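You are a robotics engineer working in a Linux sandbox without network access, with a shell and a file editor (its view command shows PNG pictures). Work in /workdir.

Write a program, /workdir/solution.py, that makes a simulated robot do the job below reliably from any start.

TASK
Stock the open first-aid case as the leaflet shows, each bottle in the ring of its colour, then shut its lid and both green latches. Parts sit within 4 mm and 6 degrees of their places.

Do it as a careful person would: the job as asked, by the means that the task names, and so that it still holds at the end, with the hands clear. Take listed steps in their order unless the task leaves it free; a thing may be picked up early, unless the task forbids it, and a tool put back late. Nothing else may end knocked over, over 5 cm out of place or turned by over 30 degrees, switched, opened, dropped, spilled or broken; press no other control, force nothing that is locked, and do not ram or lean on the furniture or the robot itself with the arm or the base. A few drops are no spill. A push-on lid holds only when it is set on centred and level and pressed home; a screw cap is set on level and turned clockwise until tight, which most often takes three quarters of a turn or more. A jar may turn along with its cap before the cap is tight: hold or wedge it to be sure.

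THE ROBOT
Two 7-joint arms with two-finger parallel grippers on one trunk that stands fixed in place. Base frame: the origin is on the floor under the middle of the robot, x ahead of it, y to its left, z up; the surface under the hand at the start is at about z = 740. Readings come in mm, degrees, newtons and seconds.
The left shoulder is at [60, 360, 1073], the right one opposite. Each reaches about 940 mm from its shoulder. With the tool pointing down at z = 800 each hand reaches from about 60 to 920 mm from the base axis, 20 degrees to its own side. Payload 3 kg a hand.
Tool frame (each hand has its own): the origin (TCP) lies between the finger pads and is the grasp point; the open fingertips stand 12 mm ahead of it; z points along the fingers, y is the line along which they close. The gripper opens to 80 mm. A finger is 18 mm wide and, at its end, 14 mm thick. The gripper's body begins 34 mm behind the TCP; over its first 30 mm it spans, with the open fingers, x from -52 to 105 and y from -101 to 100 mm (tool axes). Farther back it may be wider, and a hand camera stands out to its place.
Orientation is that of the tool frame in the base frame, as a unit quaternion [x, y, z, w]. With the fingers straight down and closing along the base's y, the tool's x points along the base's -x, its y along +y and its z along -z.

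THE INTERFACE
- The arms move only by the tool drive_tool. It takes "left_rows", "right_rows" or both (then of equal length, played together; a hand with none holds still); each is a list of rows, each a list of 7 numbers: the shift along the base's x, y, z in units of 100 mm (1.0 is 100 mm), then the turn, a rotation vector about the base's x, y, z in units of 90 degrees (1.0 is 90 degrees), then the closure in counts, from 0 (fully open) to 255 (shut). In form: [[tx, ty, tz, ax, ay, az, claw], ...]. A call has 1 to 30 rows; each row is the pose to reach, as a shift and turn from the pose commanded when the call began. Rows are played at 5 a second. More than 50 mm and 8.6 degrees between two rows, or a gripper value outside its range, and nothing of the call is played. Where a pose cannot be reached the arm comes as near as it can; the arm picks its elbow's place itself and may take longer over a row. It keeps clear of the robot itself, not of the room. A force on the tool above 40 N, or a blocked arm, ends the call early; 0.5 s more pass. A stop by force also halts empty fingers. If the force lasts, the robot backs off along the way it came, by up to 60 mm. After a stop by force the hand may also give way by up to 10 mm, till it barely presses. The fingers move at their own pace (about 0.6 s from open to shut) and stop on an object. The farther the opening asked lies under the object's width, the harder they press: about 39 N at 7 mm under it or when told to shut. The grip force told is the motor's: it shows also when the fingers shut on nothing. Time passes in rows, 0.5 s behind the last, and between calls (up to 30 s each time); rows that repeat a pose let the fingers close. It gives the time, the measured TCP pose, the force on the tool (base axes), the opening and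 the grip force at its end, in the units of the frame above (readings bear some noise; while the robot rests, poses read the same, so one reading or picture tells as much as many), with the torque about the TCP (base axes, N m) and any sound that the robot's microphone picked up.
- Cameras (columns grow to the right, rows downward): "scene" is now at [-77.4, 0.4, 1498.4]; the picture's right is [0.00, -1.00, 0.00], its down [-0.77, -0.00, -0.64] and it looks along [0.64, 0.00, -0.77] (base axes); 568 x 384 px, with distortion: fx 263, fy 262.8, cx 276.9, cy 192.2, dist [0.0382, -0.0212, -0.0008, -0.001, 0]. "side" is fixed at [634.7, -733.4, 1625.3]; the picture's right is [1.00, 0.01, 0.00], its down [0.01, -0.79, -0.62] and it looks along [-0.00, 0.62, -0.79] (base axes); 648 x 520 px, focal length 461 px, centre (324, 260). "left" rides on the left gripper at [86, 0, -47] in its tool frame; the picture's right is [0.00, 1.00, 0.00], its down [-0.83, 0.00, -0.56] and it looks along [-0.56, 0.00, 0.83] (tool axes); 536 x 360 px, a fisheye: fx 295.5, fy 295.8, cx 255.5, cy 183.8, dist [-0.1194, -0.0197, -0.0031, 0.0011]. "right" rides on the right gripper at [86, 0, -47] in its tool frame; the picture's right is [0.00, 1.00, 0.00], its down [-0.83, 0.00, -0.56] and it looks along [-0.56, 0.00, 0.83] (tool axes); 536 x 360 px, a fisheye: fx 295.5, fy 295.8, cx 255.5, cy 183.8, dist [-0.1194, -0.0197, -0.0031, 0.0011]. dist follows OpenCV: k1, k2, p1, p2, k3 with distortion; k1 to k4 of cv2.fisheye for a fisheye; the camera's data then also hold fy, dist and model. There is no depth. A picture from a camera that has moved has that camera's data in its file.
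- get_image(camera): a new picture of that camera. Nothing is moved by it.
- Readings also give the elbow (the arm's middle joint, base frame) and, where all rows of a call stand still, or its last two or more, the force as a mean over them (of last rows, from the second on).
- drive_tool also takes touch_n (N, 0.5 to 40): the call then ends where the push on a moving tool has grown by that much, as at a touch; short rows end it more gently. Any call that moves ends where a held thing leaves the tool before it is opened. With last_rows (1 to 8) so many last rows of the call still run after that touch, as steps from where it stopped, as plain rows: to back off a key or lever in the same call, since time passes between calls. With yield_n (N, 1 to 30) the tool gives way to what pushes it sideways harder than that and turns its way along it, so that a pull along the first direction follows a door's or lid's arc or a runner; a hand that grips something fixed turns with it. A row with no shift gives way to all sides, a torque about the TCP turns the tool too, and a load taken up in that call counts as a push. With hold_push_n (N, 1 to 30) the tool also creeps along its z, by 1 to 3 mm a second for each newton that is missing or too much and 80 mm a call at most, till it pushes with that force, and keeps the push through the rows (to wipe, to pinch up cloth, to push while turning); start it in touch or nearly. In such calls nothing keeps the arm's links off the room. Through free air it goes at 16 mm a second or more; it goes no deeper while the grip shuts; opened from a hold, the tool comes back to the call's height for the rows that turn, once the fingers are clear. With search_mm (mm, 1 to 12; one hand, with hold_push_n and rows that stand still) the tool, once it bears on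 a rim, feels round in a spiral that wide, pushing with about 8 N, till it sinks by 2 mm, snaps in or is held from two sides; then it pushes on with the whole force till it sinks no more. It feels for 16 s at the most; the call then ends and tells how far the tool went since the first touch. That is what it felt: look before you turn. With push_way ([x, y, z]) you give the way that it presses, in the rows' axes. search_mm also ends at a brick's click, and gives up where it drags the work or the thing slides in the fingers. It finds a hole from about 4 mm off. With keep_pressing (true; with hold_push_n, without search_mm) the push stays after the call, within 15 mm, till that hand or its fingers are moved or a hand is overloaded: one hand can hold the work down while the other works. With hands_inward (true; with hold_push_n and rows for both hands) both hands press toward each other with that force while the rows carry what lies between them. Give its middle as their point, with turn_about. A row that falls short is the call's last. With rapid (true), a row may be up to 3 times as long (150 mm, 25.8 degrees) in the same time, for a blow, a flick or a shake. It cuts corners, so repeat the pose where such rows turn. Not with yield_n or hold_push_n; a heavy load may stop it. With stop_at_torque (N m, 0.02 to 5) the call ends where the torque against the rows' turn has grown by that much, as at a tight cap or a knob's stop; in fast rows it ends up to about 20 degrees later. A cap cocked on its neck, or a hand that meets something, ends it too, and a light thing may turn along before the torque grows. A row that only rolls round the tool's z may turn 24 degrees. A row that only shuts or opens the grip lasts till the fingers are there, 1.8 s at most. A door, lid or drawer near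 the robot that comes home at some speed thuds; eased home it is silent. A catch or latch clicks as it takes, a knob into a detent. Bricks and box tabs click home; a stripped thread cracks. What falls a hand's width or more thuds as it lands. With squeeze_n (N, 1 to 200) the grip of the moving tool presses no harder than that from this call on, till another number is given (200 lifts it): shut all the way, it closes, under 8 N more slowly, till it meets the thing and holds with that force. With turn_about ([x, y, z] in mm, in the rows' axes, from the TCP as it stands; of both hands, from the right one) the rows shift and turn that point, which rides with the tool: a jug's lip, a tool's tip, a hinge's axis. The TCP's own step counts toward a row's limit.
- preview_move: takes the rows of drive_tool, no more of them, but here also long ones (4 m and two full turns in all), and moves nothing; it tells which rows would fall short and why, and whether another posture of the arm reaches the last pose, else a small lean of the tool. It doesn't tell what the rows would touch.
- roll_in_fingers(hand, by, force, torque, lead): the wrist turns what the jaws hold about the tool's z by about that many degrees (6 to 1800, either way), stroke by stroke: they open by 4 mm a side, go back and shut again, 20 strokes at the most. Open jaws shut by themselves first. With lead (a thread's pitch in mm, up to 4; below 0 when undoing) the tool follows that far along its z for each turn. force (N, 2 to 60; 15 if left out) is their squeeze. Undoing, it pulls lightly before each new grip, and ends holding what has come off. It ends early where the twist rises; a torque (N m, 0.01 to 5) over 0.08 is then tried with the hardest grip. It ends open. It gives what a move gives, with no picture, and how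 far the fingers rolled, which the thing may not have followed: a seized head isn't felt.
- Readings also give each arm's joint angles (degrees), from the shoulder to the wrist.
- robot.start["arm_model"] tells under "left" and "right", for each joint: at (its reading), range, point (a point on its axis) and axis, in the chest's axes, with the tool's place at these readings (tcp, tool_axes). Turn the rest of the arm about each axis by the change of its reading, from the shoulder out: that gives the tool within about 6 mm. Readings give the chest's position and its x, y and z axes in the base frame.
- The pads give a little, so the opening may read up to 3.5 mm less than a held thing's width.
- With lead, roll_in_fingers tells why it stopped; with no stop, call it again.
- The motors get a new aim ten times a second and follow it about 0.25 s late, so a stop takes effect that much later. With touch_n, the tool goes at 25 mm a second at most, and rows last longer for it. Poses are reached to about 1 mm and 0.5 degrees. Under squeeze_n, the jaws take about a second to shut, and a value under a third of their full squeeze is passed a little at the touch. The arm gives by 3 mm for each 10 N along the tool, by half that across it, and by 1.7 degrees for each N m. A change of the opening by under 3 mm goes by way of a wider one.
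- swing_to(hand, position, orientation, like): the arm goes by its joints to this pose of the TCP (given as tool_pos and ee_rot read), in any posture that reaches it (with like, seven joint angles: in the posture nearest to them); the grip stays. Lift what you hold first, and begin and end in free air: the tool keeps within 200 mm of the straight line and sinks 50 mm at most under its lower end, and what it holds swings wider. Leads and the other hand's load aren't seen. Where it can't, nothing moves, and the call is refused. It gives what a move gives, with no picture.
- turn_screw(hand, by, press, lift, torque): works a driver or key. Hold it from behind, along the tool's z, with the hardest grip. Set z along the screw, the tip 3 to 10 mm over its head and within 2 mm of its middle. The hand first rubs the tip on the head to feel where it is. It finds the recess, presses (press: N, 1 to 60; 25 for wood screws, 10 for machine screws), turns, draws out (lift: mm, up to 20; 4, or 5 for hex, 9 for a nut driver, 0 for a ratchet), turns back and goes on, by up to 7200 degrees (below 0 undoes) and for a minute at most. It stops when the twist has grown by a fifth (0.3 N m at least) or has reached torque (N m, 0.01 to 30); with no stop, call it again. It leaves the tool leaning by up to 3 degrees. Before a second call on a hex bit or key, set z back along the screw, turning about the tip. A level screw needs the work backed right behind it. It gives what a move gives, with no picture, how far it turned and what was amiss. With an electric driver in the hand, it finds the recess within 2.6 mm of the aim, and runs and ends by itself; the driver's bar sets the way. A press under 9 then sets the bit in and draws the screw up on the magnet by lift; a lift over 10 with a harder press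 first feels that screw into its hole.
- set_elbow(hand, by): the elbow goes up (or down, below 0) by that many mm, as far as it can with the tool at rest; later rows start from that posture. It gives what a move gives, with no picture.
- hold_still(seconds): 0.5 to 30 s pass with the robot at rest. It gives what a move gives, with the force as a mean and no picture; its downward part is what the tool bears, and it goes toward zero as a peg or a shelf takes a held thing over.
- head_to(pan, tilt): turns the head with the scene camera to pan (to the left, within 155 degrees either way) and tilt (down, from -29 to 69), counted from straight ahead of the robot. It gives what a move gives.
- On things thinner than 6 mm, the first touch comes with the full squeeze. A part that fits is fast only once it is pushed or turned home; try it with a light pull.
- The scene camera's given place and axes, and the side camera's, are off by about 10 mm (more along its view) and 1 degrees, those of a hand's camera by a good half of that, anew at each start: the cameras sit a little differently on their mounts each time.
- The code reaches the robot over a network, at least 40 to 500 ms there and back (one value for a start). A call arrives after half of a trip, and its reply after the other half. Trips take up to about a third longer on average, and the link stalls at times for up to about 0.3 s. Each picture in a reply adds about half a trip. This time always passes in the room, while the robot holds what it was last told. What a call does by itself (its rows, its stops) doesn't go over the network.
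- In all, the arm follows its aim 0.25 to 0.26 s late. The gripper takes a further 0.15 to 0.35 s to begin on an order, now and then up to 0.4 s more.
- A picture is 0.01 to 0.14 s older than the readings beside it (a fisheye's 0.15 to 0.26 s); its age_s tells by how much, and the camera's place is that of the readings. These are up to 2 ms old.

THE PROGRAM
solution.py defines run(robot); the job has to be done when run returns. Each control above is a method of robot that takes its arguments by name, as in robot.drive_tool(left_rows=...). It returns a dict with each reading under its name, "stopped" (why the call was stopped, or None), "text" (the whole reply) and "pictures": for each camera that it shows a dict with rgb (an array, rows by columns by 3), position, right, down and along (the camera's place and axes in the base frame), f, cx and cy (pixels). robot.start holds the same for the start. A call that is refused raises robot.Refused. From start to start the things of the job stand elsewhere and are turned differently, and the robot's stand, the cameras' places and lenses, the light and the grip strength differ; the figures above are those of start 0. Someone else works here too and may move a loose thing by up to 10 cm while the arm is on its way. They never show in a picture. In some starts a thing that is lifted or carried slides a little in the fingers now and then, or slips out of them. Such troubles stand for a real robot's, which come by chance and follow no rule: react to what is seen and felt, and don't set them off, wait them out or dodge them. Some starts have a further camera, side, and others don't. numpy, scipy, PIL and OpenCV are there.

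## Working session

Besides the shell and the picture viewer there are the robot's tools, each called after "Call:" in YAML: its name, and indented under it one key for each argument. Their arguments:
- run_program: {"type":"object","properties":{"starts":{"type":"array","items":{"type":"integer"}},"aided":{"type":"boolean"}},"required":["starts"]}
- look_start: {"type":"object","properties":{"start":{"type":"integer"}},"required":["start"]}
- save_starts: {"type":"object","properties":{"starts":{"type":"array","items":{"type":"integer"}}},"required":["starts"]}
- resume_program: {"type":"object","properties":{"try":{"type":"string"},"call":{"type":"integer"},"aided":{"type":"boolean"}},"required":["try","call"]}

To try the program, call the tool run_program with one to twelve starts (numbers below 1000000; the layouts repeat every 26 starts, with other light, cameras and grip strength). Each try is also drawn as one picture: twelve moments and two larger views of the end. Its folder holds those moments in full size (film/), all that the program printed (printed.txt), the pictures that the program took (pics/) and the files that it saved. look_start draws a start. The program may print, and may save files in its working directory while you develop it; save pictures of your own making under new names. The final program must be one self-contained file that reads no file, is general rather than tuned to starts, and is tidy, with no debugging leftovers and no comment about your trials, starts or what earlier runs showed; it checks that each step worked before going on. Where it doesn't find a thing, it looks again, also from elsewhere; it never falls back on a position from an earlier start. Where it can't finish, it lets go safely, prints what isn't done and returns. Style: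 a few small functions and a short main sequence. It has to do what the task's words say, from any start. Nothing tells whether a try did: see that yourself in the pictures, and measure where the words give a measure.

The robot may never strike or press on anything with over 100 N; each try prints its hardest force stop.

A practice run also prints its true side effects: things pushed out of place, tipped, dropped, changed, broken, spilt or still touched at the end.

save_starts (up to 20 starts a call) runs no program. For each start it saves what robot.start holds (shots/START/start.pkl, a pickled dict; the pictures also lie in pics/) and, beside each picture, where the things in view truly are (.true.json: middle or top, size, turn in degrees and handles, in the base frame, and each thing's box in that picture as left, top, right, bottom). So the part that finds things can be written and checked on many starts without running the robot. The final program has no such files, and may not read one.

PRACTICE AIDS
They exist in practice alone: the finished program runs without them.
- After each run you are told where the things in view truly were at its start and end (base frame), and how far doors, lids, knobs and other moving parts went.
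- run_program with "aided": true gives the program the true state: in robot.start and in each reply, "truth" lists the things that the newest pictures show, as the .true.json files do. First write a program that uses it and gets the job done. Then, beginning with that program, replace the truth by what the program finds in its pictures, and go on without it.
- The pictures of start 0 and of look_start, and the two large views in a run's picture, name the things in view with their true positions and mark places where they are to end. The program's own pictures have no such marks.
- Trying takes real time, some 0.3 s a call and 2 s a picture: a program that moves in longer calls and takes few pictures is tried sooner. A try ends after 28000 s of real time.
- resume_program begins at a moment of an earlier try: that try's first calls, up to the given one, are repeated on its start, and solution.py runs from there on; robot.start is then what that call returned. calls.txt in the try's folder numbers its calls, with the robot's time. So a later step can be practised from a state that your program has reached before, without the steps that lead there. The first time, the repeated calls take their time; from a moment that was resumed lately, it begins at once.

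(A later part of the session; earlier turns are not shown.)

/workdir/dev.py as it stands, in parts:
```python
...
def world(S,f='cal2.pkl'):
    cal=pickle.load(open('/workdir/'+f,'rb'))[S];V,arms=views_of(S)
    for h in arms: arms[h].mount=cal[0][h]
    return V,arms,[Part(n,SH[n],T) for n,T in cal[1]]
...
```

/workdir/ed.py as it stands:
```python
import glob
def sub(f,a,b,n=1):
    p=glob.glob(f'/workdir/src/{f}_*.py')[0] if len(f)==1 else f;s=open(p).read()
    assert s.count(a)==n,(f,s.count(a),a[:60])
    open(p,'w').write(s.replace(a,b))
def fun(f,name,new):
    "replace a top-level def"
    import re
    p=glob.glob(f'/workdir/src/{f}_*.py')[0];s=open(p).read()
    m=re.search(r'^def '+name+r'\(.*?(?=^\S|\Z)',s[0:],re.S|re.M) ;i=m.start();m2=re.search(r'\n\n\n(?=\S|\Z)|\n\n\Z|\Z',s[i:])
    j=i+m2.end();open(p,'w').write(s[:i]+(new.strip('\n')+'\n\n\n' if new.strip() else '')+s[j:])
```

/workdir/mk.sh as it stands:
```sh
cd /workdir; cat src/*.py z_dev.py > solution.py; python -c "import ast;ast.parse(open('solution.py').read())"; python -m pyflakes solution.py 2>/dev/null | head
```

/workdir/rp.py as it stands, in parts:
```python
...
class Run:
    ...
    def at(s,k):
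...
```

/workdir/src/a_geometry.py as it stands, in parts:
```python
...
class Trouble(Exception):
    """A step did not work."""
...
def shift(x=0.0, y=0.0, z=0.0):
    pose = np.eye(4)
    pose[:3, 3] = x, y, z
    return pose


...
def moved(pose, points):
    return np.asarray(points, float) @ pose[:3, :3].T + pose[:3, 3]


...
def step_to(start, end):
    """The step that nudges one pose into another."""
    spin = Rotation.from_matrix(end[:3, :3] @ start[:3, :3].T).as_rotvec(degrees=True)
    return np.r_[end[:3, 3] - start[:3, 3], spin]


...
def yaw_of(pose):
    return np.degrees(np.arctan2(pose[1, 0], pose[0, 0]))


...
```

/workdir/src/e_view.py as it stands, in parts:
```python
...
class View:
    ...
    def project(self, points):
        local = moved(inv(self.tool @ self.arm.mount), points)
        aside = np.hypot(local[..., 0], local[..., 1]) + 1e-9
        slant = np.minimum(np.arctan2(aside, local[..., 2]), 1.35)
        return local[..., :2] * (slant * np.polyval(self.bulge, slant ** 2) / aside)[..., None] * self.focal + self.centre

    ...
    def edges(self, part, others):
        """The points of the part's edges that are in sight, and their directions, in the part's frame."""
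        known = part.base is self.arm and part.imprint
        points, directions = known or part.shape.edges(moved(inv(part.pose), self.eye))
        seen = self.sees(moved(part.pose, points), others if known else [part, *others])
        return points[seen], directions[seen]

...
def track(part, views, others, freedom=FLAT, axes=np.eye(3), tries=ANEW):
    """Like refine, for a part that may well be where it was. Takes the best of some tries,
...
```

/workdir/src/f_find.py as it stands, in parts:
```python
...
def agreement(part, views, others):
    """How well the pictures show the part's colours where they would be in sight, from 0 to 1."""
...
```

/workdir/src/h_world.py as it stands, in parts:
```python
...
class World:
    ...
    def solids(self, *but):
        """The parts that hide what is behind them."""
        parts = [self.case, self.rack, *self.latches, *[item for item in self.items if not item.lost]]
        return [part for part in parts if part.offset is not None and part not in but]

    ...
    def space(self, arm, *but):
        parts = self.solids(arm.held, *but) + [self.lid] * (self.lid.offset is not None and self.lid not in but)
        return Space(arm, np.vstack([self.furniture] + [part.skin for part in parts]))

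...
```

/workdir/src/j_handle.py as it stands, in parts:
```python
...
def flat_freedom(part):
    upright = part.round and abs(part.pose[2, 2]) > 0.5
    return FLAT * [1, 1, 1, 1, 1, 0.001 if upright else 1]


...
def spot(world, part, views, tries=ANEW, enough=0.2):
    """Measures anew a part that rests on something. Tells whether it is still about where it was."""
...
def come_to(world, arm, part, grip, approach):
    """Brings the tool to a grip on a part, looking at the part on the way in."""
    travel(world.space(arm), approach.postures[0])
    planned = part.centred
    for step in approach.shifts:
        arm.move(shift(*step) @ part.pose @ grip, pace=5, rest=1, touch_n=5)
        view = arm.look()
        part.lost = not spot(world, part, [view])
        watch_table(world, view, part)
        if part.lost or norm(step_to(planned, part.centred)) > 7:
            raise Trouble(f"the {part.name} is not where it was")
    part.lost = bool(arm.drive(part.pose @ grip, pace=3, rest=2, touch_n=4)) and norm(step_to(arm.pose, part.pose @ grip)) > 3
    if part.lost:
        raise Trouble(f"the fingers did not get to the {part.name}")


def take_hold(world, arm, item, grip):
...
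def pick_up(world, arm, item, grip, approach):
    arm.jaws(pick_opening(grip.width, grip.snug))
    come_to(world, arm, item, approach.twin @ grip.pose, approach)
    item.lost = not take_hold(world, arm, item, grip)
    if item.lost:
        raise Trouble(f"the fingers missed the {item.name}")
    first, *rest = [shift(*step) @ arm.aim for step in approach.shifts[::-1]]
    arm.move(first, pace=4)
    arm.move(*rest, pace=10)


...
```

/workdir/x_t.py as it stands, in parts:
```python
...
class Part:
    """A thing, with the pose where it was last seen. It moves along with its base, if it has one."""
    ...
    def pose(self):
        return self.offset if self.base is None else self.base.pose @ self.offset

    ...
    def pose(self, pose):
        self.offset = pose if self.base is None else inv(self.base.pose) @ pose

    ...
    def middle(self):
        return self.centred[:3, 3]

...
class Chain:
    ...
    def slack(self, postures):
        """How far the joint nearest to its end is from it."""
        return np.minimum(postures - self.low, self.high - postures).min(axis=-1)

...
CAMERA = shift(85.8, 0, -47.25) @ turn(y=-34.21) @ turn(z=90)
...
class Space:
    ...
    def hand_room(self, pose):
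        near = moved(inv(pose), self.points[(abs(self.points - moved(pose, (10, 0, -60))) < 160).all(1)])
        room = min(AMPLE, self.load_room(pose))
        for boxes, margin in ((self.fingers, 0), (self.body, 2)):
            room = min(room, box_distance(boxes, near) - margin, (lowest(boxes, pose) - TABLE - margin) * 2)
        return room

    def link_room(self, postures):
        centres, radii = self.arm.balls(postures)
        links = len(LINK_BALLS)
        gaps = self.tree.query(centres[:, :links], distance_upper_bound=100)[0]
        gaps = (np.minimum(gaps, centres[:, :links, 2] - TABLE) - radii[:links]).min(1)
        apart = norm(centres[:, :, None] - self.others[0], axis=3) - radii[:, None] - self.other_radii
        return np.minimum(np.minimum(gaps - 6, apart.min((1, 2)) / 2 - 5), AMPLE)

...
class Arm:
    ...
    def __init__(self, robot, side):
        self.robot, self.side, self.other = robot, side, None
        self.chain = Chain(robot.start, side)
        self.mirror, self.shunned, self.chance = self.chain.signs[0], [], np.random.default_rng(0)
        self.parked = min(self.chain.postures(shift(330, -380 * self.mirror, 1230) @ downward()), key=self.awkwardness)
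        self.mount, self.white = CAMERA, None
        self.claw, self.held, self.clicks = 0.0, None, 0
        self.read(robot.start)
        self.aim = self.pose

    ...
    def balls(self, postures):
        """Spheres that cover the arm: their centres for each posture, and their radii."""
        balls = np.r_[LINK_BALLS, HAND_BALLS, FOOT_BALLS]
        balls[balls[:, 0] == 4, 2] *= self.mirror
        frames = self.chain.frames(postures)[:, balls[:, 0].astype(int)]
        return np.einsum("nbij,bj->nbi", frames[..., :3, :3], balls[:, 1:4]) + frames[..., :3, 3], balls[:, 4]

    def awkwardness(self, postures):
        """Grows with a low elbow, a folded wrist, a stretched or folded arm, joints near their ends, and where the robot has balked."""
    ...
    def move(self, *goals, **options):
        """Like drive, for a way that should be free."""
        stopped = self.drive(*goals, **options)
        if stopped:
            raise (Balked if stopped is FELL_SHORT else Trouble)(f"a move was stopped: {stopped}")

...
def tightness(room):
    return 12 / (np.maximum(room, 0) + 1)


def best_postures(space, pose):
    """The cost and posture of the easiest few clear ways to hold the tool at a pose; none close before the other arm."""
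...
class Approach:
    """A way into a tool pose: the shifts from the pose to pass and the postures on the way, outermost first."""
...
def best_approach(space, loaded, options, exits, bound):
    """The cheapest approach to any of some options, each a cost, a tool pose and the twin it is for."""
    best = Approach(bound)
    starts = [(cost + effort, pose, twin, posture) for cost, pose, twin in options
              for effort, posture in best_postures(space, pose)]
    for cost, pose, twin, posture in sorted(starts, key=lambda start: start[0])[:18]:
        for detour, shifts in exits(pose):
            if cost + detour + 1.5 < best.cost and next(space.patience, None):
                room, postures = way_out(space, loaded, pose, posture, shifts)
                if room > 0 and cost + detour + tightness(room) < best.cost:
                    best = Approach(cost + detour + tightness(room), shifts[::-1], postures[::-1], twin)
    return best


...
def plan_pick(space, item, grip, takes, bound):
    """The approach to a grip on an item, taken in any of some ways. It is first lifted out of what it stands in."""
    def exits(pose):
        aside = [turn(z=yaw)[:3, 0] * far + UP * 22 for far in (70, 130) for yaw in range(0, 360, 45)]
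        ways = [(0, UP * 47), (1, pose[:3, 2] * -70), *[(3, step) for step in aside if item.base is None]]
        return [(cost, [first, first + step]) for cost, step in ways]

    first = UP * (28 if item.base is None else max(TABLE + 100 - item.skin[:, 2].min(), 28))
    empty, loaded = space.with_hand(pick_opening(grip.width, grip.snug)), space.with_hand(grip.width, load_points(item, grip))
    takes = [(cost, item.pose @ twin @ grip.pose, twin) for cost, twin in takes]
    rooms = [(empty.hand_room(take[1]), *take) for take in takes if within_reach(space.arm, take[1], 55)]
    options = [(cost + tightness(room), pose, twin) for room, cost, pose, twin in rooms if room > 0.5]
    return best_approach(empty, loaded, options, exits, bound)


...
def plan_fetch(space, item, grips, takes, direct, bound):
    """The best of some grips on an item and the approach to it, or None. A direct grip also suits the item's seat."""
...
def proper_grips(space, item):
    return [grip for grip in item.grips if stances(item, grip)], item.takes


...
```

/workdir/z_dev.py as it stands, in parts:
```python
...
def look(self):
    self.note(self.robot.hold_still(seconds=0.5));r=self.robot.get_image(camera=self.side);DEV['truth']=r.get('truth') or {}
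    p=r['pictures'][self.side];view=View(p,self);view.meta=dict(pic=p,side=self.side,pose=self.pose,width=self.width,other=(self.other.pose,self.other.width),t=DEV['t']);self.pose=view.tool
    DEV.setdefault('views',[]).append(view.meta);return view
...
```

View /workdir/runs/041_start124/film.png

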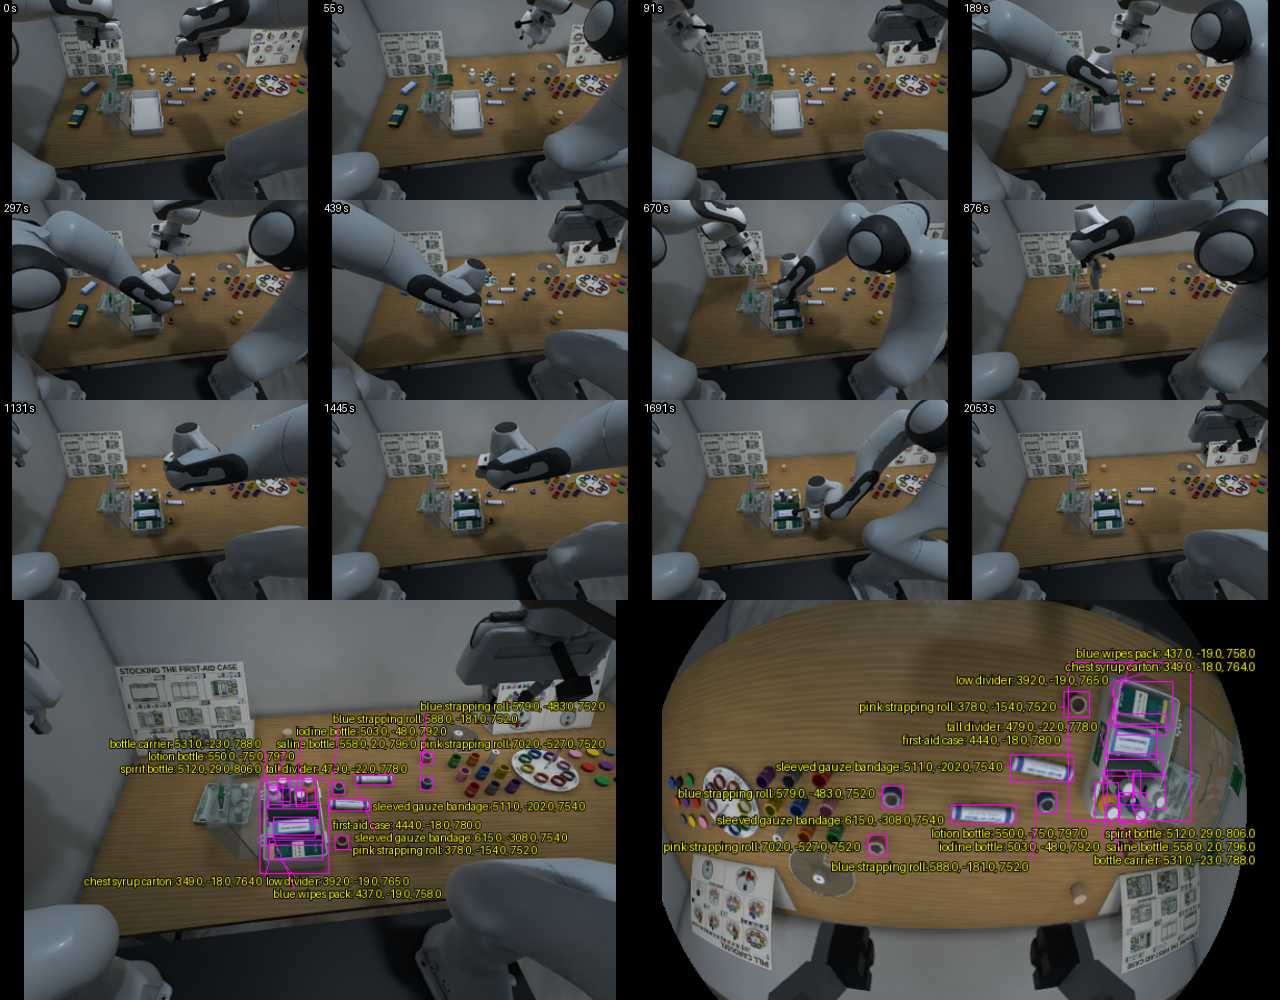

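```bash
cd /workdir && grep -E "#1(6[6-9]|7[0-6]) " runs/041_start124/log.txt | cut -c1-150; grep -B3 -A3 "not where" runs/041_start134/log.txt runs/041_start147/log.txt | cut -c15-150; cat > t1.py <<'E'
from rp import *
import dev;dev.log=lambda *a:print(a[0],a[3:])
r=Run('041_start124');ims=[]
for k in (167,168,171):
    w,p,v=r.at(k)
    for x in v:
        g=Part('g',p.shape,shift(378,-154,740));o=w.solids(p);s=track(g,[x],o,flat_freedom(p));print(k,round(s,2),round(agreement(g,[x],o),2),g.middle,len(x.edges(g,o)[0]))
        c=x.project(g.middle[None])[0].astype(int);im=cv2.copyMakeBorder(np.asarray(x.rgb*(255 if x.rgb.max()<2 else 1)),60,60,60,60,0)[c[1]:c[1]+120,c[0]:c[0]+120]
        ims.append(cv2.resize(np.clip(im*2.0,0,255).astype(np.uint8),None,fx=3,fy=3))
cv2.imwrite('v1.png',np.vstack([np.hstack(ims[:3]),np.hstack(ims[3:6])])[...,::-1])
E
python t1.py; cat src/e_view.py src/f_find.py
```

```text
947s #166 plan pink roll right proper 8.58 [0.0 0.0 20.0]
982s #167 spot pink roll 0.48 [-1.0 2.0 0.0 -0.0 -0.0 -0.0]
987s #168 spot pink roll 0.00 [0.0 0.0 0.0 0.0 0.0 0.0]
987s #169 TROUBLE case the pink roll is not where it was
1021s #170 spot case 0.45 [0.2 0.6 0.0 0.0 0.0 -0.3]
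1021s #171 seek pink roll False 0.36 [-0.0 1.1 -12.7] 0.00 False
1021s #172 way case ['pink roll'] [-40.0 -40.0 0.0 0.0 -0.0 60.0]
1021s #173 plan pink roll right proper 8.09 [0.0 0.0 20.0]
1061s #174 spot pink roll 0.47 [-0.6 -1.0 0.0 -0.0 -0.0 -0.0]
1066s #175 spot pink roll 0.00 [0.0 0.0 0.0 0.0 0.0 0.0]
1066s #176 TROUBLE case the pink roll is not where it was
134/log.txt-370s #55 plan syrup carton left direct 20.15 [0.0 0.0 41.1]
134/log.txt-390s #56 spot syrup carton 0.26 [-0.3 -0.1 -0.0 -0.0 0.0 0.0]
134/log.txt-395s #57 spot syrup carton 0.41 [-3.7 17.9 -0.0 -0.0 0.0 -0.1]
134/log.txt:395s #58 TROUBLE case the syrup carton is not where it was
134/log.txt-399s #59 plan syrup carton left direct 24.53 [0.0 0.0 41.1]
134/log.txt-434s #60 spot syrup carton 0.62 [0.1 -0.3 -0.0 0.0 -0.0 0.3]
134/log.txt-439s #61 spot syrup carton 0.49 [-0.3 -0.0 -0.0 -0.0 0.0 -0.2]

134/log.txt-1257s #269 plan pink roll right direct 5.63 [0.0 0.0 20.0]
134/log.txt-1265s #270 spot pink roll 0.63 [-0.9 0.9 0.0 0.0 0.0 0.0]
134/log.txt-1269s #271 spot pink roll 0.01 [-5.3 16.5 0.0 0.0 0.0 0.0]
134/log.txt:1269s #272 TROUBLE case the pink roll is not where it was
134/log.txt-1297s #273 spot case 0.61 [0.5 3.0 -0.0 0.0 -0.0 -0.7]
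134/log.txt-1297s #274 seek pink roll False 0.59 [-25.3 86.0 -12.7] 0.00 False
134/log.txt-1297s #275 plan pink roll right direct 5.69 [0.0 0.0 20.0]

147/log.txt-944s #193 plan gauze bandage right direct 13.10 [0.0 5.0 0.0]
147/log.txt-956s #194 spot gauze bandage 0.71 [0.3 0.5 0.0 0.0 -0.0 -0.0]
147/log.txt-960s #195 spot gauze bandage 0.01 [0.2 0.1 -0.0 -0.0 0.0 -0.1]
147/log.txt:960s #196 TROUBLE case the gauze bandage is not where it was
147/log.txt-989s #197 spot case 0.70 [-0.4 0.7 -0.0 -0.0 -0.0 0.1]
147/log.txt-989s #198 seek gauze bandage False 0.82 [-93.7 3.3 -11.0] 0.00 False
147/log.txt-989s #199 plan gauze bandage left direct 16.10 [0.0 5.0 -20.0]
167 0.57 0.72 [ 378.47 -153.17  752.3 ] 129
168 0.0 0.01 [ 378.  -154.   752.3] 0
171 0.45 0.43 [ 378.43 -152.09  752.3 ] 123
171 0.45 0.52 [ 377.82 -155.58  752.3 ] 149
171 0.43 0.5 [ 377.23 -153.58  752.3 ] 153
171 0.5 0.51 [ 378.91 -151.91  752.3 ] 148
# ---------------------------------------------------------------- measuring in pictures

def sample(image, pixels, way=cv2.INTER_LINEAR):
    """The image's values at an array of pixels."""
    flat = pixels.reshape(-1, 2).astype(np.float32)
    grid = np.resize(flat, (len(flat) // 1000 + 1, 1000, 2)) if len(flat) else np.zeros((1, 1, 2), np.float32)
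    values = cv2.remap(image, grid, None, way, borderMode=cv2.BORDER_REPLICATE)
    return values.reshape(-1, *image.shape[2:])[:len(flat)].reshape(*pixels.shape[:-1], *image.shape[2:])


class View:
    """A picture from a hand's camera."""

    def __init__(self, picture, arm):
        self.arm, self.rgb = arm, picture["rgb"].astype(np.float32)
        self.focal, self.centre = np.array([picture["f"], picture["fy"]]), np.array([picture["cx"], picture["cy"]])
        self.bulge = np.r_[1, picture["dist"]][::-1]
        axes = np.transpose([picture["right"], picture["down"], picture["along"]])
        self.tool = arm.pose.copy()
        self.tool[:3, :3] = Rotation.from_matrix(axes @ CAMERA[:3, :3].T).as_matrix()
        self.usable = np.zeros(self.rgb.shape[:2], np.float32)
        cv2.circle(self.usable[4:-4, 4:-4], (self.centre - 4).astype(int), 250, 1, -1)
        self.open = self.usable.copy()
        self.cover(self.tool, finger_boxes(arm.width))
        if moved(inv(self.tool @ arm.mount), arm.other.pose[:3, 3])[2] > 120:
            self.cover(arm.other.pose, np.r_[finger_boxes(arm.other.width), HAND_BOXES, [CAMERA_BOX]])

    def cover(self, pose, boxes):
        """Takes what some boxes hide out of the open part of the picture."""
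        for box in boxes + np.tile([-2.0, 2.0], 3):
            corners = self.project(moved(pose, list(product(*box.reshape(3, 2)))))
            cv2.fillConvexPoly(self.open, cv2.convexHull(corners.astype(np.int32)), 0)

    @property
    def eye(self):
        return (self.tool @ self.arm.mount)[:3, 3]

    def project(self, points):
        local = moved(inv(self.tool @ self.arm.mount), points)
        aside = np.hypot(local[..., 0], local[..., 1]) + 1e-9
        slant = np.minimum(np.arctan2(aside, local[..., 2]), 1.35)
        return local[..., :2] * (slant * np.polyval(self.bulge, slant ** 2) / aside)[..., None] * self.focal + self.centre

    def sees(self, points, parts):
        seen = sample(self.open, self.project(points)) > 0.99
        for part in parts:
            seen[seen] = ~part.hides(self.eye, points[seen])
        return seen

    def edges(self, part, others):
        """The points of the part's edges that are in sight, and their directions, in the part's frame."""
        known = part.base is self.arm and part.imprint
        points, directions = known or part.shape.edges(moved(inv(part.pose), self.eye))
        seen = self.sees(moved(part.pose, points), others if known else [part, *others])
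        return points[seen], directions[seen]

    def imprint(self, part, others):
        """Like edges, but just as this picture shows them, print and all."""
        facing = (unit(moved(inv(part.pose), self.eye) - part.shape.skin) * part.shape.normals).sum(1)
        seen = self.sees(part.skin, [part, *others]) & (facing > 0.35)
        skin, normals = part.shape.skin[seen], part.shape.normals[seen]
        level = unit(np.cross(normals, (0.01, 0, 1)))
        groups = self.edges(part, others), (skin, level), (skin, np.cross(normals, level))
        points, directions = map(np.vstack, zip(*groups))
        _, slopes, places, weights = self.match(part.pose, (points, directions), 4)
        points = points + slopes * (places / (slopes ** 2).sum(1))[:, None] @ part.pose[:3, :3]
        return points[weights > 0.6], directions[weights > 0.6]

    def profiles(self, pose, edges, reach):
        """Reads the picture across a model's edges. Gives the model's points, how many pixels each moves across
        its edge for a step along each axis, and for each half pixel the strength and place of an edge there."""
        points = moved(pose, edges[0])
        pixels = self.project(points)
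        slopes = (self.project(points[:, None] + np.eye(3) * 0.01) - pixels[:, None]) / 0.01
        along = unit(np.einsum("ni,nij->nj", edges[1] @ pose[:3, :3].T, slopes))
        across = along[:, ::-1] * [1, -1]
        offsets = np.arange(-reach - 1, reach + 1.01, 0.5)
        strips = pixels[:, None] + across[:, None] * offsets[:, None] + np.multiply.outer([-1.2, 0, 1.2], along[:, None])
        colours = sample(self.rgb, strips, cv2.INTER_CUBIC).mean(0)
        steps = norm(colours[:, 2:] - colours[:, :-2], axis=2) / (colours[:, 1:-1].mean(2) + 30)
        before, here, after = steps[:, :-2], steps[:, 1:-1], steps[:, 2:]
        places = offsets[2:-2] + np.clip((after - before) / (2 * here - before - after + 1e-6), -1, 1) / 4
        peaks = np.where((here >= before) & (here > after), here, 0) * sample(self.usable, pixels)[:, None]
        return points, np.einsum("nij,nj->ni", slopes, across), peaks, places

    def match(self, pose, edges, reach):
        """Like profiles, but ends with the place of the likeliest edge for each point, and how sure that is."""
        points, slopes, peaks, places = self.profiles(pose, edges, reach)
        best = np.arange(len(points)), (np.sqrt(peaks) * np.exp(-(places / reach) ** 2)).argmax(1)
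        return points, slopes, places[best], sureness(peaks[best])


def sureness(strength):
    return strength ** 2 / (strength ** 2 + 0.07 ** 2)


def leverage(points, slopes, pivot):
    """How far edge points move in the picture for each component of a step about a pivot."""
    return np.c_[slopes, np.radians(np.cross(points - pivot, slopes))]


def robust_step(rows, misses, weights, scale, stiffness, rest):
    """The step that best cancels the misses, drawn toward rest by a stiffness matrix."""
    step = np.zeros(rows.shape[1])
    for _ in range(5):
        weighted = rows.T * (weights / (1 + ((misses - rows @ step) / scale) ** 2))
        step = np.linalg.solve(weighted @ rows + stiffness, weighted @ misses + stiffness @ rest)
    return step


FLAT, LOOSE = np.array([(6, 6, 0.01, 0.005, 0.005, 4), (5, 5, 5, 5, 5, 4)])


def scan(part, views, others, freedom):
    """Tries many steps of the part at once, and takes the one that brings most of its edges onto the pictures'."""
    steps = np.random.default_rng(0).uniform(-1, 1, (1200, 6)) * np.linspace(0, 1, 1200)[:, None] ** 0.2 @ freedom.T
    votes = np.zeros(len(steps))
    for view in views:
        edges = view.edges(part, others)
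        points, slopes, peaks, _ = view.profiles(part.pose, [row[::len(row) // 400 + 1] for row in edges], 24)
        if len(points):
            gains = cv2.GaussianBlur(np.pad(sureness(peaks), ((0, 0), (6, 6))), (9, 1), 1.6)
            columns = np.round(2 * leverage(points, slopes, part.middle) @ steps.T).astype(int) + gains.shape[1] // 2
            votes += np.take_along_axis(gains, columns.clip(0, gains.shape[1] - 1), 1).sum(0)
    part.nudge(steps[votes.argmax()])


def refine(part, views, others, freedom=FLAT, axes=np.eye(3), scans=(1, 0.4)):
    """Moves the part till its edges lie on those in the pictures. Freedom tells about how far it may shift
    along and turn round each of the axes. Gives the share of its edges that were found."""
    freedom, first = np.kron(np.eye(2), axes) * freedom, part.centred
    for share in scans:
        scan(part, views, others, freedom * share)
    edges = [view.edges(part, others) for view in views]
    for reach in (3, 2, 1.5, 1.5):
        points, slopes, misses, weights = map(np.concatenate, zip(
            *[view.match(part.pose, seen, reach) for view, seen in zip(views, edges)]))
        part.nudge(robust_step(leverage(points, slopes, part.middle), misses, weights, reach / 3,
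                               inv(freedom @ freedom.T), step_to(part.centred, first)))
    return (weights * (abs(misses) < 0.9)).sum() / (len(weights) + 5)


ANEW, LIKELY_STILL, STILL = [(0.04, 1, ()), (0, 1, (1, 0.4))], [(0.12, 0.03, ()), (0, 1, (1, 0.4))], [(0, 0.02, ())]


def track(part, views, others, freedom=FLAT, axes=np.eye(3), tries=ANEW):
    """Like refine, for a part that may well be where it was. Takes the best of some tries,
    each with a head start, a share of the freedom, and its scans."""
    first, fits = part.pose, []
    for bonus, leash, scans in tries:
        part.pose = first
        fits.append((refine(part, views, others, freedom * leash, axes, scans), bonus, part.pose))
    share, _, part.pose = max(fits, key=lambda fit: fit[0] + fit[1])
    return share


def pad_edges(outward=0.0):
    """Points on or beside the sharp edges of the open finger pads, and their directions, in the tool frame."""
    ends = np.array([[(8.6, 42, 10), (8.6, 48.5, 10)], [(8.6, 49.6, -4.5), (8.6, 49.5, 7)],
                     [(-8.6, 41, -5.3), (-8.6, 45.5, -5.45)]]) + np.array([[UP], [(0, 1, 0)], [-UP]]) * outward
    ends = np.r_[ends, ends * [1, -1, 1]]
    return np.vstack([np.linspace(*pair, 10) for pair in ends]), np.repeat(unit(ends[:, 1] - ends[:, 0]), 10, axis=0)


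def find_pads(views):
    """Shifts the camera on its hand till the dark finger pads fall where its pictures show them."""
    view, light = views[0], np.log(np.mean([view.rgb for view in views], axis=(0, 3)) + 10)
    steps = np.array(list(product(spread(-14, 14, 0.8), spread(-14, 14, 0.8), spread(-28, 28, 2)))) @ CAMERA[:3, :3].T
    inside, outside = (sample(light, view.project(moved(view.tool, pad_edges(way)[0][::3] - steps[:, None])))
                       for way in (-0.7, 0.7))
    view.arm.mount = shift(*steps[np.minimum(outside - inside, 0.6).sum(1).argmax()]) @ view.arm.mount


def calibrate(views, parts, reaches):
    """Finds how the cameras sit on their hands, together with the places of parts seen from many sides.
    Gives the share of the edges that were found."""
    arms = list(dict.fromkeys(view.arm for view in views))
    stiffness = np.diag(np.power(np.r_[np.tile((3, 3, 5, 0.3, 0.3, 0.3), len(arms)), np.tile(FLAT, len(parts))], -2.0))
    for reach in reaches:
        found = []
        for view in views:
            matches = [view.match(part.pose, view.edges(part, parts[:1]), reach) for part in parts]
            matches.append(view.match(view.tool, pad_edges(), 4))
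            for index, (points, slopes, misses, weights) in enumerate(matches):
                rows = np.zeros((len(points), len(arms) + len(parts), 6))
                rows[:, arms.index(view.arm)] = -leverage(points, slopes, view.eye) @ np.kron(np.eye(2), view.tool[:3, :3])
                if index < len(parts):
                    rows[:, len(arms) + index] = leverage(points, slopes, parts[index].pose[:3, 3])
                found.append((rows.reshape(len(points), len(stiffness)), misses, weights))
        rows, misses, weights = map(np.concatenate, zip(*found))
        steps = robust_step(rows, misses, weights, reach / 3, stiffness, np.zeros(len(stiffness))).reshape(-1, 6)
        for arm, step in zip(arms, steps):
            arm.mount = nudged(arm.mount, step)
        for part, step in zip(parts, steps[len(arms):]):
            part.pose = nudged(part.pose, step)
    return (weights * (abs(misses) < 0.9)).mean()


# ---------------------------------------------------------------- finding things

HUES = {                                      # logs of red / green, blue / green and brightness, and their spreads
    "wood": (0.24, -0.41, -0.5, 0.05, 0.07, 0.5), "white": (0.01, -0.01, -0.1, 0.05, 0.07, 0.5),
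    "mint": (-0.085, -0.055, -0.3, 0.04, 0.05, 0.6), "green": (-0.6, -0.58, -1.0, 0.25, 0.13, 0.7),
    "teal": (-0.65, -0.02, -1.3, 0.22, 0.1, 0.6), "blue": (-0.3, 0.34, -0.6, 0.22, 0.14, 0.7),
    "yellow": (0.16, -1.2, -0.2, 0.07, 0.4, 0.6), "brown": (0.48, -0.5, -1.3, 0.12, 0.2, 0.45),
    "pink": (0.39, -0.15, -0.6, 0.07, 0.09, 0.6), "beige": (0.14, -0.205, 0.05, 0.03, 0.04, 0.26)}
WHITE_OVER_WOOD = np.array([1.55, 1.88, 2.78])
WORKTOP = np.array([(200, -720), (1080, 760)])
CELL, LAYER = 4.0, 8.0


def table_grid(area, height=0.0, cell=CELL):
    x, y = np.meshgrid(*[np.arange(low, high, cell) for low, high in np.transpose(area)], indexing="ij")
    return np.dstack([x, y, np.full(x.shape, TABLE + height)])


def usual_colour(views, points, others):
    points = points.reshape(-1, 3)
    return np.median(np.vstack([sample(view.rgb, view.project(points[view.sees(points, others)])) for view in views]), axis=0)


def likeness(view, rgb, shaded=False):
    """How much pixels look like each of the named colours, from 0 to 1. In the shade, brightness tells nothing."""
    logs = np.log(rgb / view.arm.white + 0.04, dtype=np.float32)
    traits = (logs[..., 0] - logs[..., 1], logs[..., 2] - logs[..., 1], logs.max(-1))[:2 if shaded else 3]
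    odds = np.stack([(1 + sum(((trait - hue[index]) / hue[index + 3]) ** 2 for index, trait in enumerate(traits)) / 4) ** -4
                     for hue in HUES.values()], axis=-1)
    return odds / (odds.sum(-1, keepdims=True) + 0.002)


def agreement(part, views, others):
    """How well the pictures show the part's colours where they would be in sight, from 0 to 1."""
    shape, stride = part.shape, len(part.shape.skin) // 1500 + 1
    points, normals = moved(part.pose, shape.skin[::stride]), shape.normals[::stride] @ part.pose[:3, :3].T
    expected = shape.colours[::stride, None] == np.array(list(HUES))
    alike, areas = np.zeros(len(HUES)), np.full(len(HUES), 1e-9)
    for view in views:
        facing = (unit(view.eye - points) * normals).sum(1) - 0.2
        seen = facing > 0
        seen[seen] = view.sees(points[seen], [part, *others])
        shown = likeness(view, sample(view.rgb, view.project(points[seen])), norm(view.eye - part.middle) < 250)
        alike += facing[seen] @ (expected[seen] * shown)
        areas += facing[seen] @ expected[seen]
    return np.exp(np.average(np.log(alike / areas + 0.01), weights=np.sqrt(areas)))


class ColourMap:
    """For each spot over an area of the table, how much the pictures agree that it has a colour."""

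    def __init__(self, views, area, screens=()):
        self.views, self.area, self.layers = views, area, {}
        self.stacks = [(likeness(view, view.rgb) * 255).astype(np.uint8) for view in views]
        self.trusts = [view.open.copy() for view in views]
        for (view, trust), part in product(zip(views, self.trusts), screens):
            hull = cv2.convexHull(view.project(moved(part.pose, part.shape.rims[:, :3])).astype(np.int32))
            trust *= cv2.fillConvexPoly(np.ones_like(trust), hull, 0.03)

    def layer(self, colour, level):
        if level not in self.layers:
            spots, total, whole = table_grid(self.area, level * LAYER), 0, 0.001
            for view, stack, trust in zip(self.views, self.stacks, self.trusts):
                pixels = view.project(spots)
                weight = sample(trust, pixels) * (400 / norm(spots - view.eye, axis=2).astype(np.float32)) ** 4
                total, whole = total + sample(stack, pixels) * weight[..., None], whole + weight
            self.layers[level] = dict(zip(HUES, np.moveaxis(total, 2, 0).copy() / whole / 255))
        return self.layers[level][colour]

    def share(self, colour, points):
        """For each spot, how much of a colour the points meet when they are shifted there."""
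        cells = np.round(points / (CELL, CELL, LAYER)).astype(int)
        (rows, columns), rim = self.layer(colour, cells[0, 2]).shape, abs(cells[:, :2]).max()
        total = np.zeros((rows + 2 * rim, columns + 2 * rim), np.float32)
        for row, column, level in cells:
            total[rim - row:, rim - column:][:rows, :columns] += self.layer(colour, level)
        return total[rim:, rim:][:rows, :columns] / len(cells)

    def guesses(self, shape, lie, yaws, allowed, count):
        """The likeliest poses of a shape that lies on the table in a given way: its colours
        should be where it is, and not round it."""
        points, chance = moved(lie, shape.skin), np.random.default_rng(0)
        upper = (shape.normals @ lie[2, :3] > -0.3) & (points[:, 2] > 1) & (shape.colours != "plain")
        colours, areas = np.unique(shape.colours[upper], return_counts=True)
        low, high = points[upper].min(0), points[upper].max(0)
        around = outline(*((high - low)[:2] / 2 + 12), 12, 12)[0] + (low + high)[:2] / 2
        spots = table_grid(self.area)
        scores = np.tile(allowed(spots).astype(np.float32), (len(yaws), 1, 1))
        for colour, weight in zip(colours, areas ** 0.5 / (areas ** 0.5).sum()):
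            inside = chance.choice(points[upper & (shape.colours == colour)], 80)
            outside = np.c_[around, np.full(len(around), np.percentile(inside[:, 2], 70))]
            for score, yaw in zip(scores, yaws):
                contrast = self.share(colour, moved(turn(z=yaw), inside)) - 0.7 * self.share(colour, moved(turn(z=yaw), outside))
                score *= np.maximum(contrast, 0.01) ** weight
        poses = []
        for _ in range(count):
            index, row, column = np.unravel_index(scores.argmax(), scores.shape)
            poses.append(shift(*spots[row, column]) @ turn(z=yaws[index]) @ lie)
            alike = abs((yaws - yaws[index] + 180) % 360 - 180) < 50
            scores[np.multiply.outer(alike, norm(spots - spots[row, column], axis=2) < 15 + (high - low)[:2].min() / 3)] = 0
        return poses


def nearest_views(views, point, others, count=4):
    """The pictures that show a point best."""
    return sorted(views, key=lambda view: norm(view.eye - point) + 1000 * (not view.sees(point[None], [])[0])
                  + 400 * (not view.sees(point[None], others)[0]))[:count]


def hue_numbers(shape):
    return (shape.colours[:, None] == np.array([*HUES, "plain"])).argmax(1)


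def cells_of(view, points):
    """The rows and columns of the pixels that show some points."""
    pixels = np.round(view.project(points)).astype(int)[..., ::-1]
    return tuple(np.moveaxis(pixels.clip(0, np.subtract(view.open.shape, 1)), -1, 0))


def novelty(view, parts):
    """For each pixel, how far away the known parts are, and how much better each colour explains it than they do."""
    nearest = np.full(view.open.shape, 16e4, np.float32)
    for part in parts:
        np.minimum.at(nearest, cells_of(view, part.skin), norm(part.skin - view.eye, axis=1).round() * 16 + hue_numbers(part.shape))
    depths, known = np.divmod(cv2.erode(nearest, np.ones((4, 4))).astype(int), 16)
    shown = np.dstack([likeness(view, view.rgb), np.full(known.shape, 0.3)])
    gains = (shown - np.take_along_axis(shown, known[..., None], 2) - 0.15) * view.open[..., None]
    gains[..., -1] = 0
    return depths, gains


class Hunt:
    """A search for the poses in which a shape's colours explain what the known parts don't."""

    def __init__(self, views, shape, others):
        self.chance, self.middle = np.random.default_rng(0), shape.middle
        some = self.chance.choice(len(shape.skin), 200)
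        self.skin, self.normals, self.hues = shape.skin[some] - shape.middle, shape.normals[some], hue_numbers(shape)[some]
        self.sights = [(view, *novelty(view, others)) for view in views]

    def gains(self, turns, places):
        """What is gained by supposing the shape with each of some turns, its middle at each of some places."""
        points, normals = [rows @ turns.transpose(0, 2, 1) for rows in (self.skin, self.normals)]
        points, total = points + places[:, None], 0
        for view, nearest, gains in self.sights:
            rays, cells = view.eye - points, cells_of(view, points)
            depths = norm(rays, axis=-1)
            facing = np.maximum((rays * normals).sum(-1) / depths, 0)
            total = total + (facing * (depths < nearest[cells] + 6) * gains[(*cells, self.hues)]).mean(-1)
        return total - np.maximum(TABLE - points[..., 2].min(1), 0) / 200

    def gain(self, pose):
        return self.gains(pose[None, :3, :3], moved(pose, [self.middle]))[0]

    def stepped(self, turns, places, steps):
        """Some turns and places, each after each of as many of some steps."""
        count = len(steps) // len(turns)
        spins = Rotation.from_rotvec(steps[:, 3:], degrees=True).as_matrix()
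        return spins @ turns.repeat(count, 0), places.repeat(count, 0) + steps[:, :3]

    def guesses(self, centred, freedom, axes, count):
        """The likeliest poses within a freedom round a pose of the shape's middle. Many guesses climb side by side."""
        axes, strides = np.kron(np.eye(2), axes), np.repeat([1, 230 / norm(np.ptp(self.skin, axis=0))], 3) * np.sign(freedom)
        turns, places = self.stepped(centred[None, :3, :3], centred[None, :3, 3], self.chance.normal(0, freedom, (6000, 6)) @ axes.T)
        best = np.argsort(-self.gains(turns, places))[:5 * count]
        for scale in np.geomspace(20, 0.8, 18):
            steps = self.chance.normal(0, strides * scale, (len(best), 30, 6)) * np.linspace(0, 1, 30)[:, None]
            turns, places = self.stepped(turns[best], places[best], steps.reshape(-1, 6) @ axes.T)
            scores = self.gains(turns, places)
            best = scores.reshape(-1, 30).argmax(1) + np.arange(len(best)) * 30
        return [posed(turns[index], places[index]) @ shift(*-self.middle) for index in best[np.argsort(-scores[best])][:count]]
```

View /workdir/v1.png

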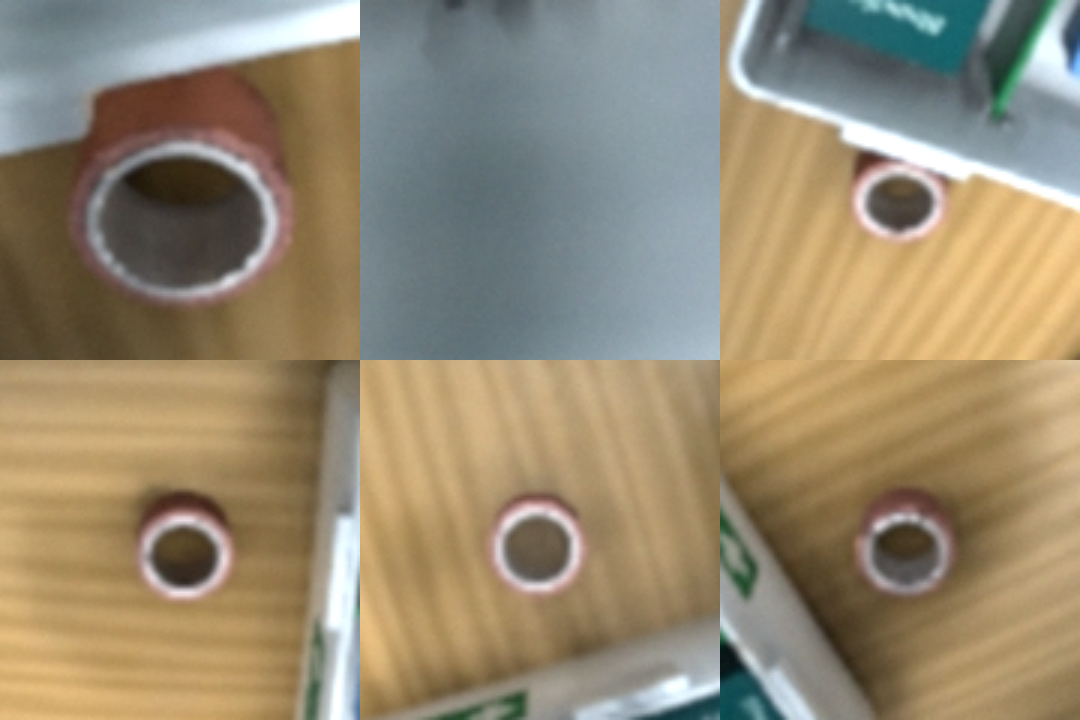

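```bash
cd /workdir && cp -r src src_bak9 && cat > e1.py <<'E'
from ed import *
sub('j','''    planned = part.centred
    for step in approach.shifts:
        arm.move(shift(*step) @ part.pose @ grip, pace=5, rest=1, touch_n=5)
        view = arm.look()
        part.lost = not spot(world, part, [view])
''','''    planned = part.centred
    arm.failures.append(part.pose @ grip)
    for step in approach.shifts:
        arm.move(shift(*step) @ part.pose @ grip, pace=5, rest=1, touch_n=5)
        view = arm.look()
        part.lost = not spot(world, part, [view]) and len(view.edges(part, world.solids(part))[0]) > 40
''')
sub('j','''        raise Trouble(f"the fingers did not get to the {part.name}")
''','''        raise Trouble(f"the fingers did not get to the {part.name}")
    arm.failures.pop()
''')
sub('j','''"""Brings the tool to a grip on a part, looking at the part on the way in."""''','''"""Brings the tool to a grip on a part, looking at the part on the way in unless it is hidden.
    The pose counts as a failure till the tool is there."""''')
sub('j','''    if item.lost:
        raise Trouble(f"the fingers missed''','''    if item.lost:
        arm.failures.append(arm.aim)
        raise Trouble(f"the fingers missed''')
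sub('d','''        self.mount, self.white = CAMERA, None
''','''        self.mount, self.white, self.failures = CAMERA, None, []
''')
sub('g','''    """The cheapest approach to any of some options, each a cost, a tool pose and the twin it is for."""
    best = Approach(bound)
    starts = [(cost + effort, pose, twin, posture) for cost, pose, twin in options
              for effort, posture in best_postures(space, pose)]
''','''    """The cheapest approach to any of some options, each a cost, a tool pose and the twin it is for.
    A pose costs more for each time that one like it has failed."""
    def distrust(pose):
        return 8 * sum(norm(step_to(failure, pose) / np.repeat([12, 40], 3)) < 1 for failure in space.arm.failures)

    best = Approach(bound)
    starts = [(cost + effort + distrust(pose), pose, twin, posture) for cost, pose, twin in options
              for effort, posture in best_postures(space, pose)]
''')
sub('g','''        return [(cost, [first, first + step]) for cost, step in ways]

''','''        return [(cost, [first, first + step]) for cost, step in ways]

    def is_hidden(pose):
        sight_line = np.linspace((pose @ space.arm.mount)[:3, 3] + first, pose[:3, 3], 30)
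        return space.tree.query(sight_line, distance_upper_bound=6)[0].min() < 5

''')
sub('g','''options = [(cost + tightness(room), pose, twin) for room, cost, pose, twin in rooms if room > 0.5]''','''options = [(cost + tightness(room) + 4 * is_hidden(pose), pose, twin) for room, cost, pose, twin in rooms if room > 0.5]''')
E
python e1.py; sh mk.sh; cat > t1.py <<'E'
from rp import *
import dev;dev.log=lambda *a:None
r=Run('041_start124');w,p,v=r.at(166)
arm=w.arms[1]
for i in range(4):
    sp=w.space(arm,p);g,ap=plan_fetch(sp,p,*proper_grips(sp,p),False,45);T=p.pose@ap.twin@g.pose;print(ap.cost,yaw_of(T),T[:3,2],(T@arm.mount)[:3,3]);arm.failures.append(T)
import collections
N=collections.defaultdict(list)
for s in (125,128,133,134):
    r=Run(f'041_start{s}')
    for k,x in enumerate(r.rec):
        if x['tag']=='spot' and (r.rec[k-1]['tag']=='plan' or r.rec[k-2]['tag']=='plan' and r.rec[k-2]['idx']==x['idx']):
            w,p,v=r.at(k);N[p.name].append(len(v[0].edges(p,w.solids(p))[0]))
for n,x in N.items(): print(n,min(x),max(x))
E
python t1.py;  grep -E "#1(3[8-9]|4[0-9]) |^7[4-9].s stopped" runs/041_start128/log.txt | cut -c1-250
```

```text
7.621379978344604 -90.00000803637145 [-0.    0.34 -0.94] [ 381.71 -251.47  769.59]
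12.57950499702951 75.00000009146497 [-0.  0. -1.] [399.88 -70.35 801.95]
15.621379978344603 -90.00000803637145 [-0.    0.34 -0.94] [ 381.71 -251.47  769.59]
11.494693408708766 104.99999057656832 [-0.13  0.48 -0.87] [ 363.19 -103.05  839.94]
low divider 88 148
tall divider 70 160
syrup carton 168 198
wipes pack 183 246
bottle carrier 449 603
iodine bottle 89 89
saline bottle 93 94
lotion bottle 92 98
spirit bottle 105 106
tray 820 997
gauze bandage 139 162
blue roll 124 145
pink roll 134 146
beige roll 87 97
742s #138 plan saline bottle left direct 30.87 [0.0 0.0 88.0]
759s #139 spot saline bottle 0.60 [0.3 -1.1 0.0 0.0 0.0 0.0]
763s #140 spot saline bottle 0.54 [-0.4 0.4 -0.0 0.0 -0.0 0.0]
766s stopped: stopped in row 7 (left hand): the force on the tool changed by as much as was asked; the commanded pose now lies on the row's line, as far along as the tool got w=42.3 at [895.8, 101.0, 841.3]
766s #141 TROUBLE case the fingers did not get to the saline bottle
790s #142 spot case 0.67 [-0.6 -0.3 0.0 0.0 0.0 0.2]
790s #143 seek saline bottle False 0.86 [-0.5 0.4 23.0] 0.00 False
790s #144 plan saline bottle left direct 24.31 [0.0 0.0 88.0]
802s #145 spot saline bottle 0.57 [1.0 -0.1 0.0 0.0 0.0 -0.0]
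806s #146 spot saline bottle 0.55 [-0.6 -0.2 0.0 0.0 0.0 -0.0]
812s #147 grip saline bottle 24.90 [-0.1 0.5 0.6 -0.0 0.0 0.1] 111
826s #148 spot case 0.75 [0.3 0.1 -0.0 0.0 -0.0 -0.1]
826s #149 spot bottle carrier 0.52 [0.1 0.1 -0.0 -0.0 -0.0 -0.0]
```

```bash
cd /workdir && cat > t1.py <<'E'
from rp import *
r=Run('041_start128')
for k in (139,140,141,146):
    w,p,v=r.at(k);arm=w.arms[0];it=w.items[6];sp=w.space(arm,it)
    print(k,arm.posture,yaw_of(arm.pose),arm.pose[:3,2],'room',sp.hand_room(arm.pose),sp.link_room(arm.posture[None]),arm.chain.slack(arm.posture),arm.awkwardness(arm.posture))
    c,rad=arm.balls(arm.posture);d,i=sp.tree.query(c[0]);j=np.argmin((d-rad)[:17]);print(j,(d-rad)[j],sp.points[i[j]],moved(inv(w.case.pose),sp.points[i[j]]))
print(w.worktop,w.lid_angle)
ims=[r.rec[k]['views'][0]['pic']['rgb'] for k in (139,140)]+[m['pic']['rgb'] for m in r.rec[143]['views'][:2]]
cv2.imwrite('v1.png',np.clip(np.vstack([np.hstack(ims[:2]),np.hstack(ims[2:])])[...,::-1]*1.5,0,255))
E
python t1.py; grep -n "76[0-9]\.[0-9] s\|at 76[0-9]" runs/041_start128/calls.txt | head -5
```

```text
139 [ 11.3  65.7   8.3  48.4  11.8  40.9 -39.2] 134.98652759128086 [ 0.35 -0.35 -0.87] room 22.978576596341256 [25.] 33.3 [0.86]
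11 39.17218477312521 [ 678.43  251.61 1018.32] [100.63 143.94 278.07]
140 [ 11.5  70.9   8.7  45.9  11.7  38.4 -40.1] 134.96536189345528 [ 0.35 -0.35 -0.87] room 11.285736229509213 [13.86] 28.099999999999994 [1.28]
11 19.861641034009807 [717.39 255.4  975.46] [138.16 132.92 235.19]
141 [ 11.6  73.2   8.9  43.9  11.6  38.1 -40.4] 134.95591943557912 [ 0.35 -0.35 -0.87] room 4.282548972130381 [10.45] 25.799999999999997 [1.62]
11 16.452446322275094 [718.81 252.81 964.47] [138.5  129.98 224.2 ]
146 [ 14.3  68.7   3.9  50.5  11.4  32.9 -27.8] 145.44349917547086 [ 0.41 -0.28 -0.87] room 12.353556993355859 [18.38] 30.299999999999997 [0.56]
11 24.38275964349957 [714.09 254.57 975.92] [135.89 133.04 235.64]
[[ 244. -720.]
 [1076.  632.]] 105.0
441:441 762.4 s drive_tool
442:442 763.4 s hold_still
443:443 763.5 s get_image
444:444 765.7 s drive_tool
445:445 768.5 s drive_tool[ WARN:0@0.825] global loadsave.cpp:1063 imwrite_ Unsupported depth image for selected encoder is fallbacked to CV_8U.
```

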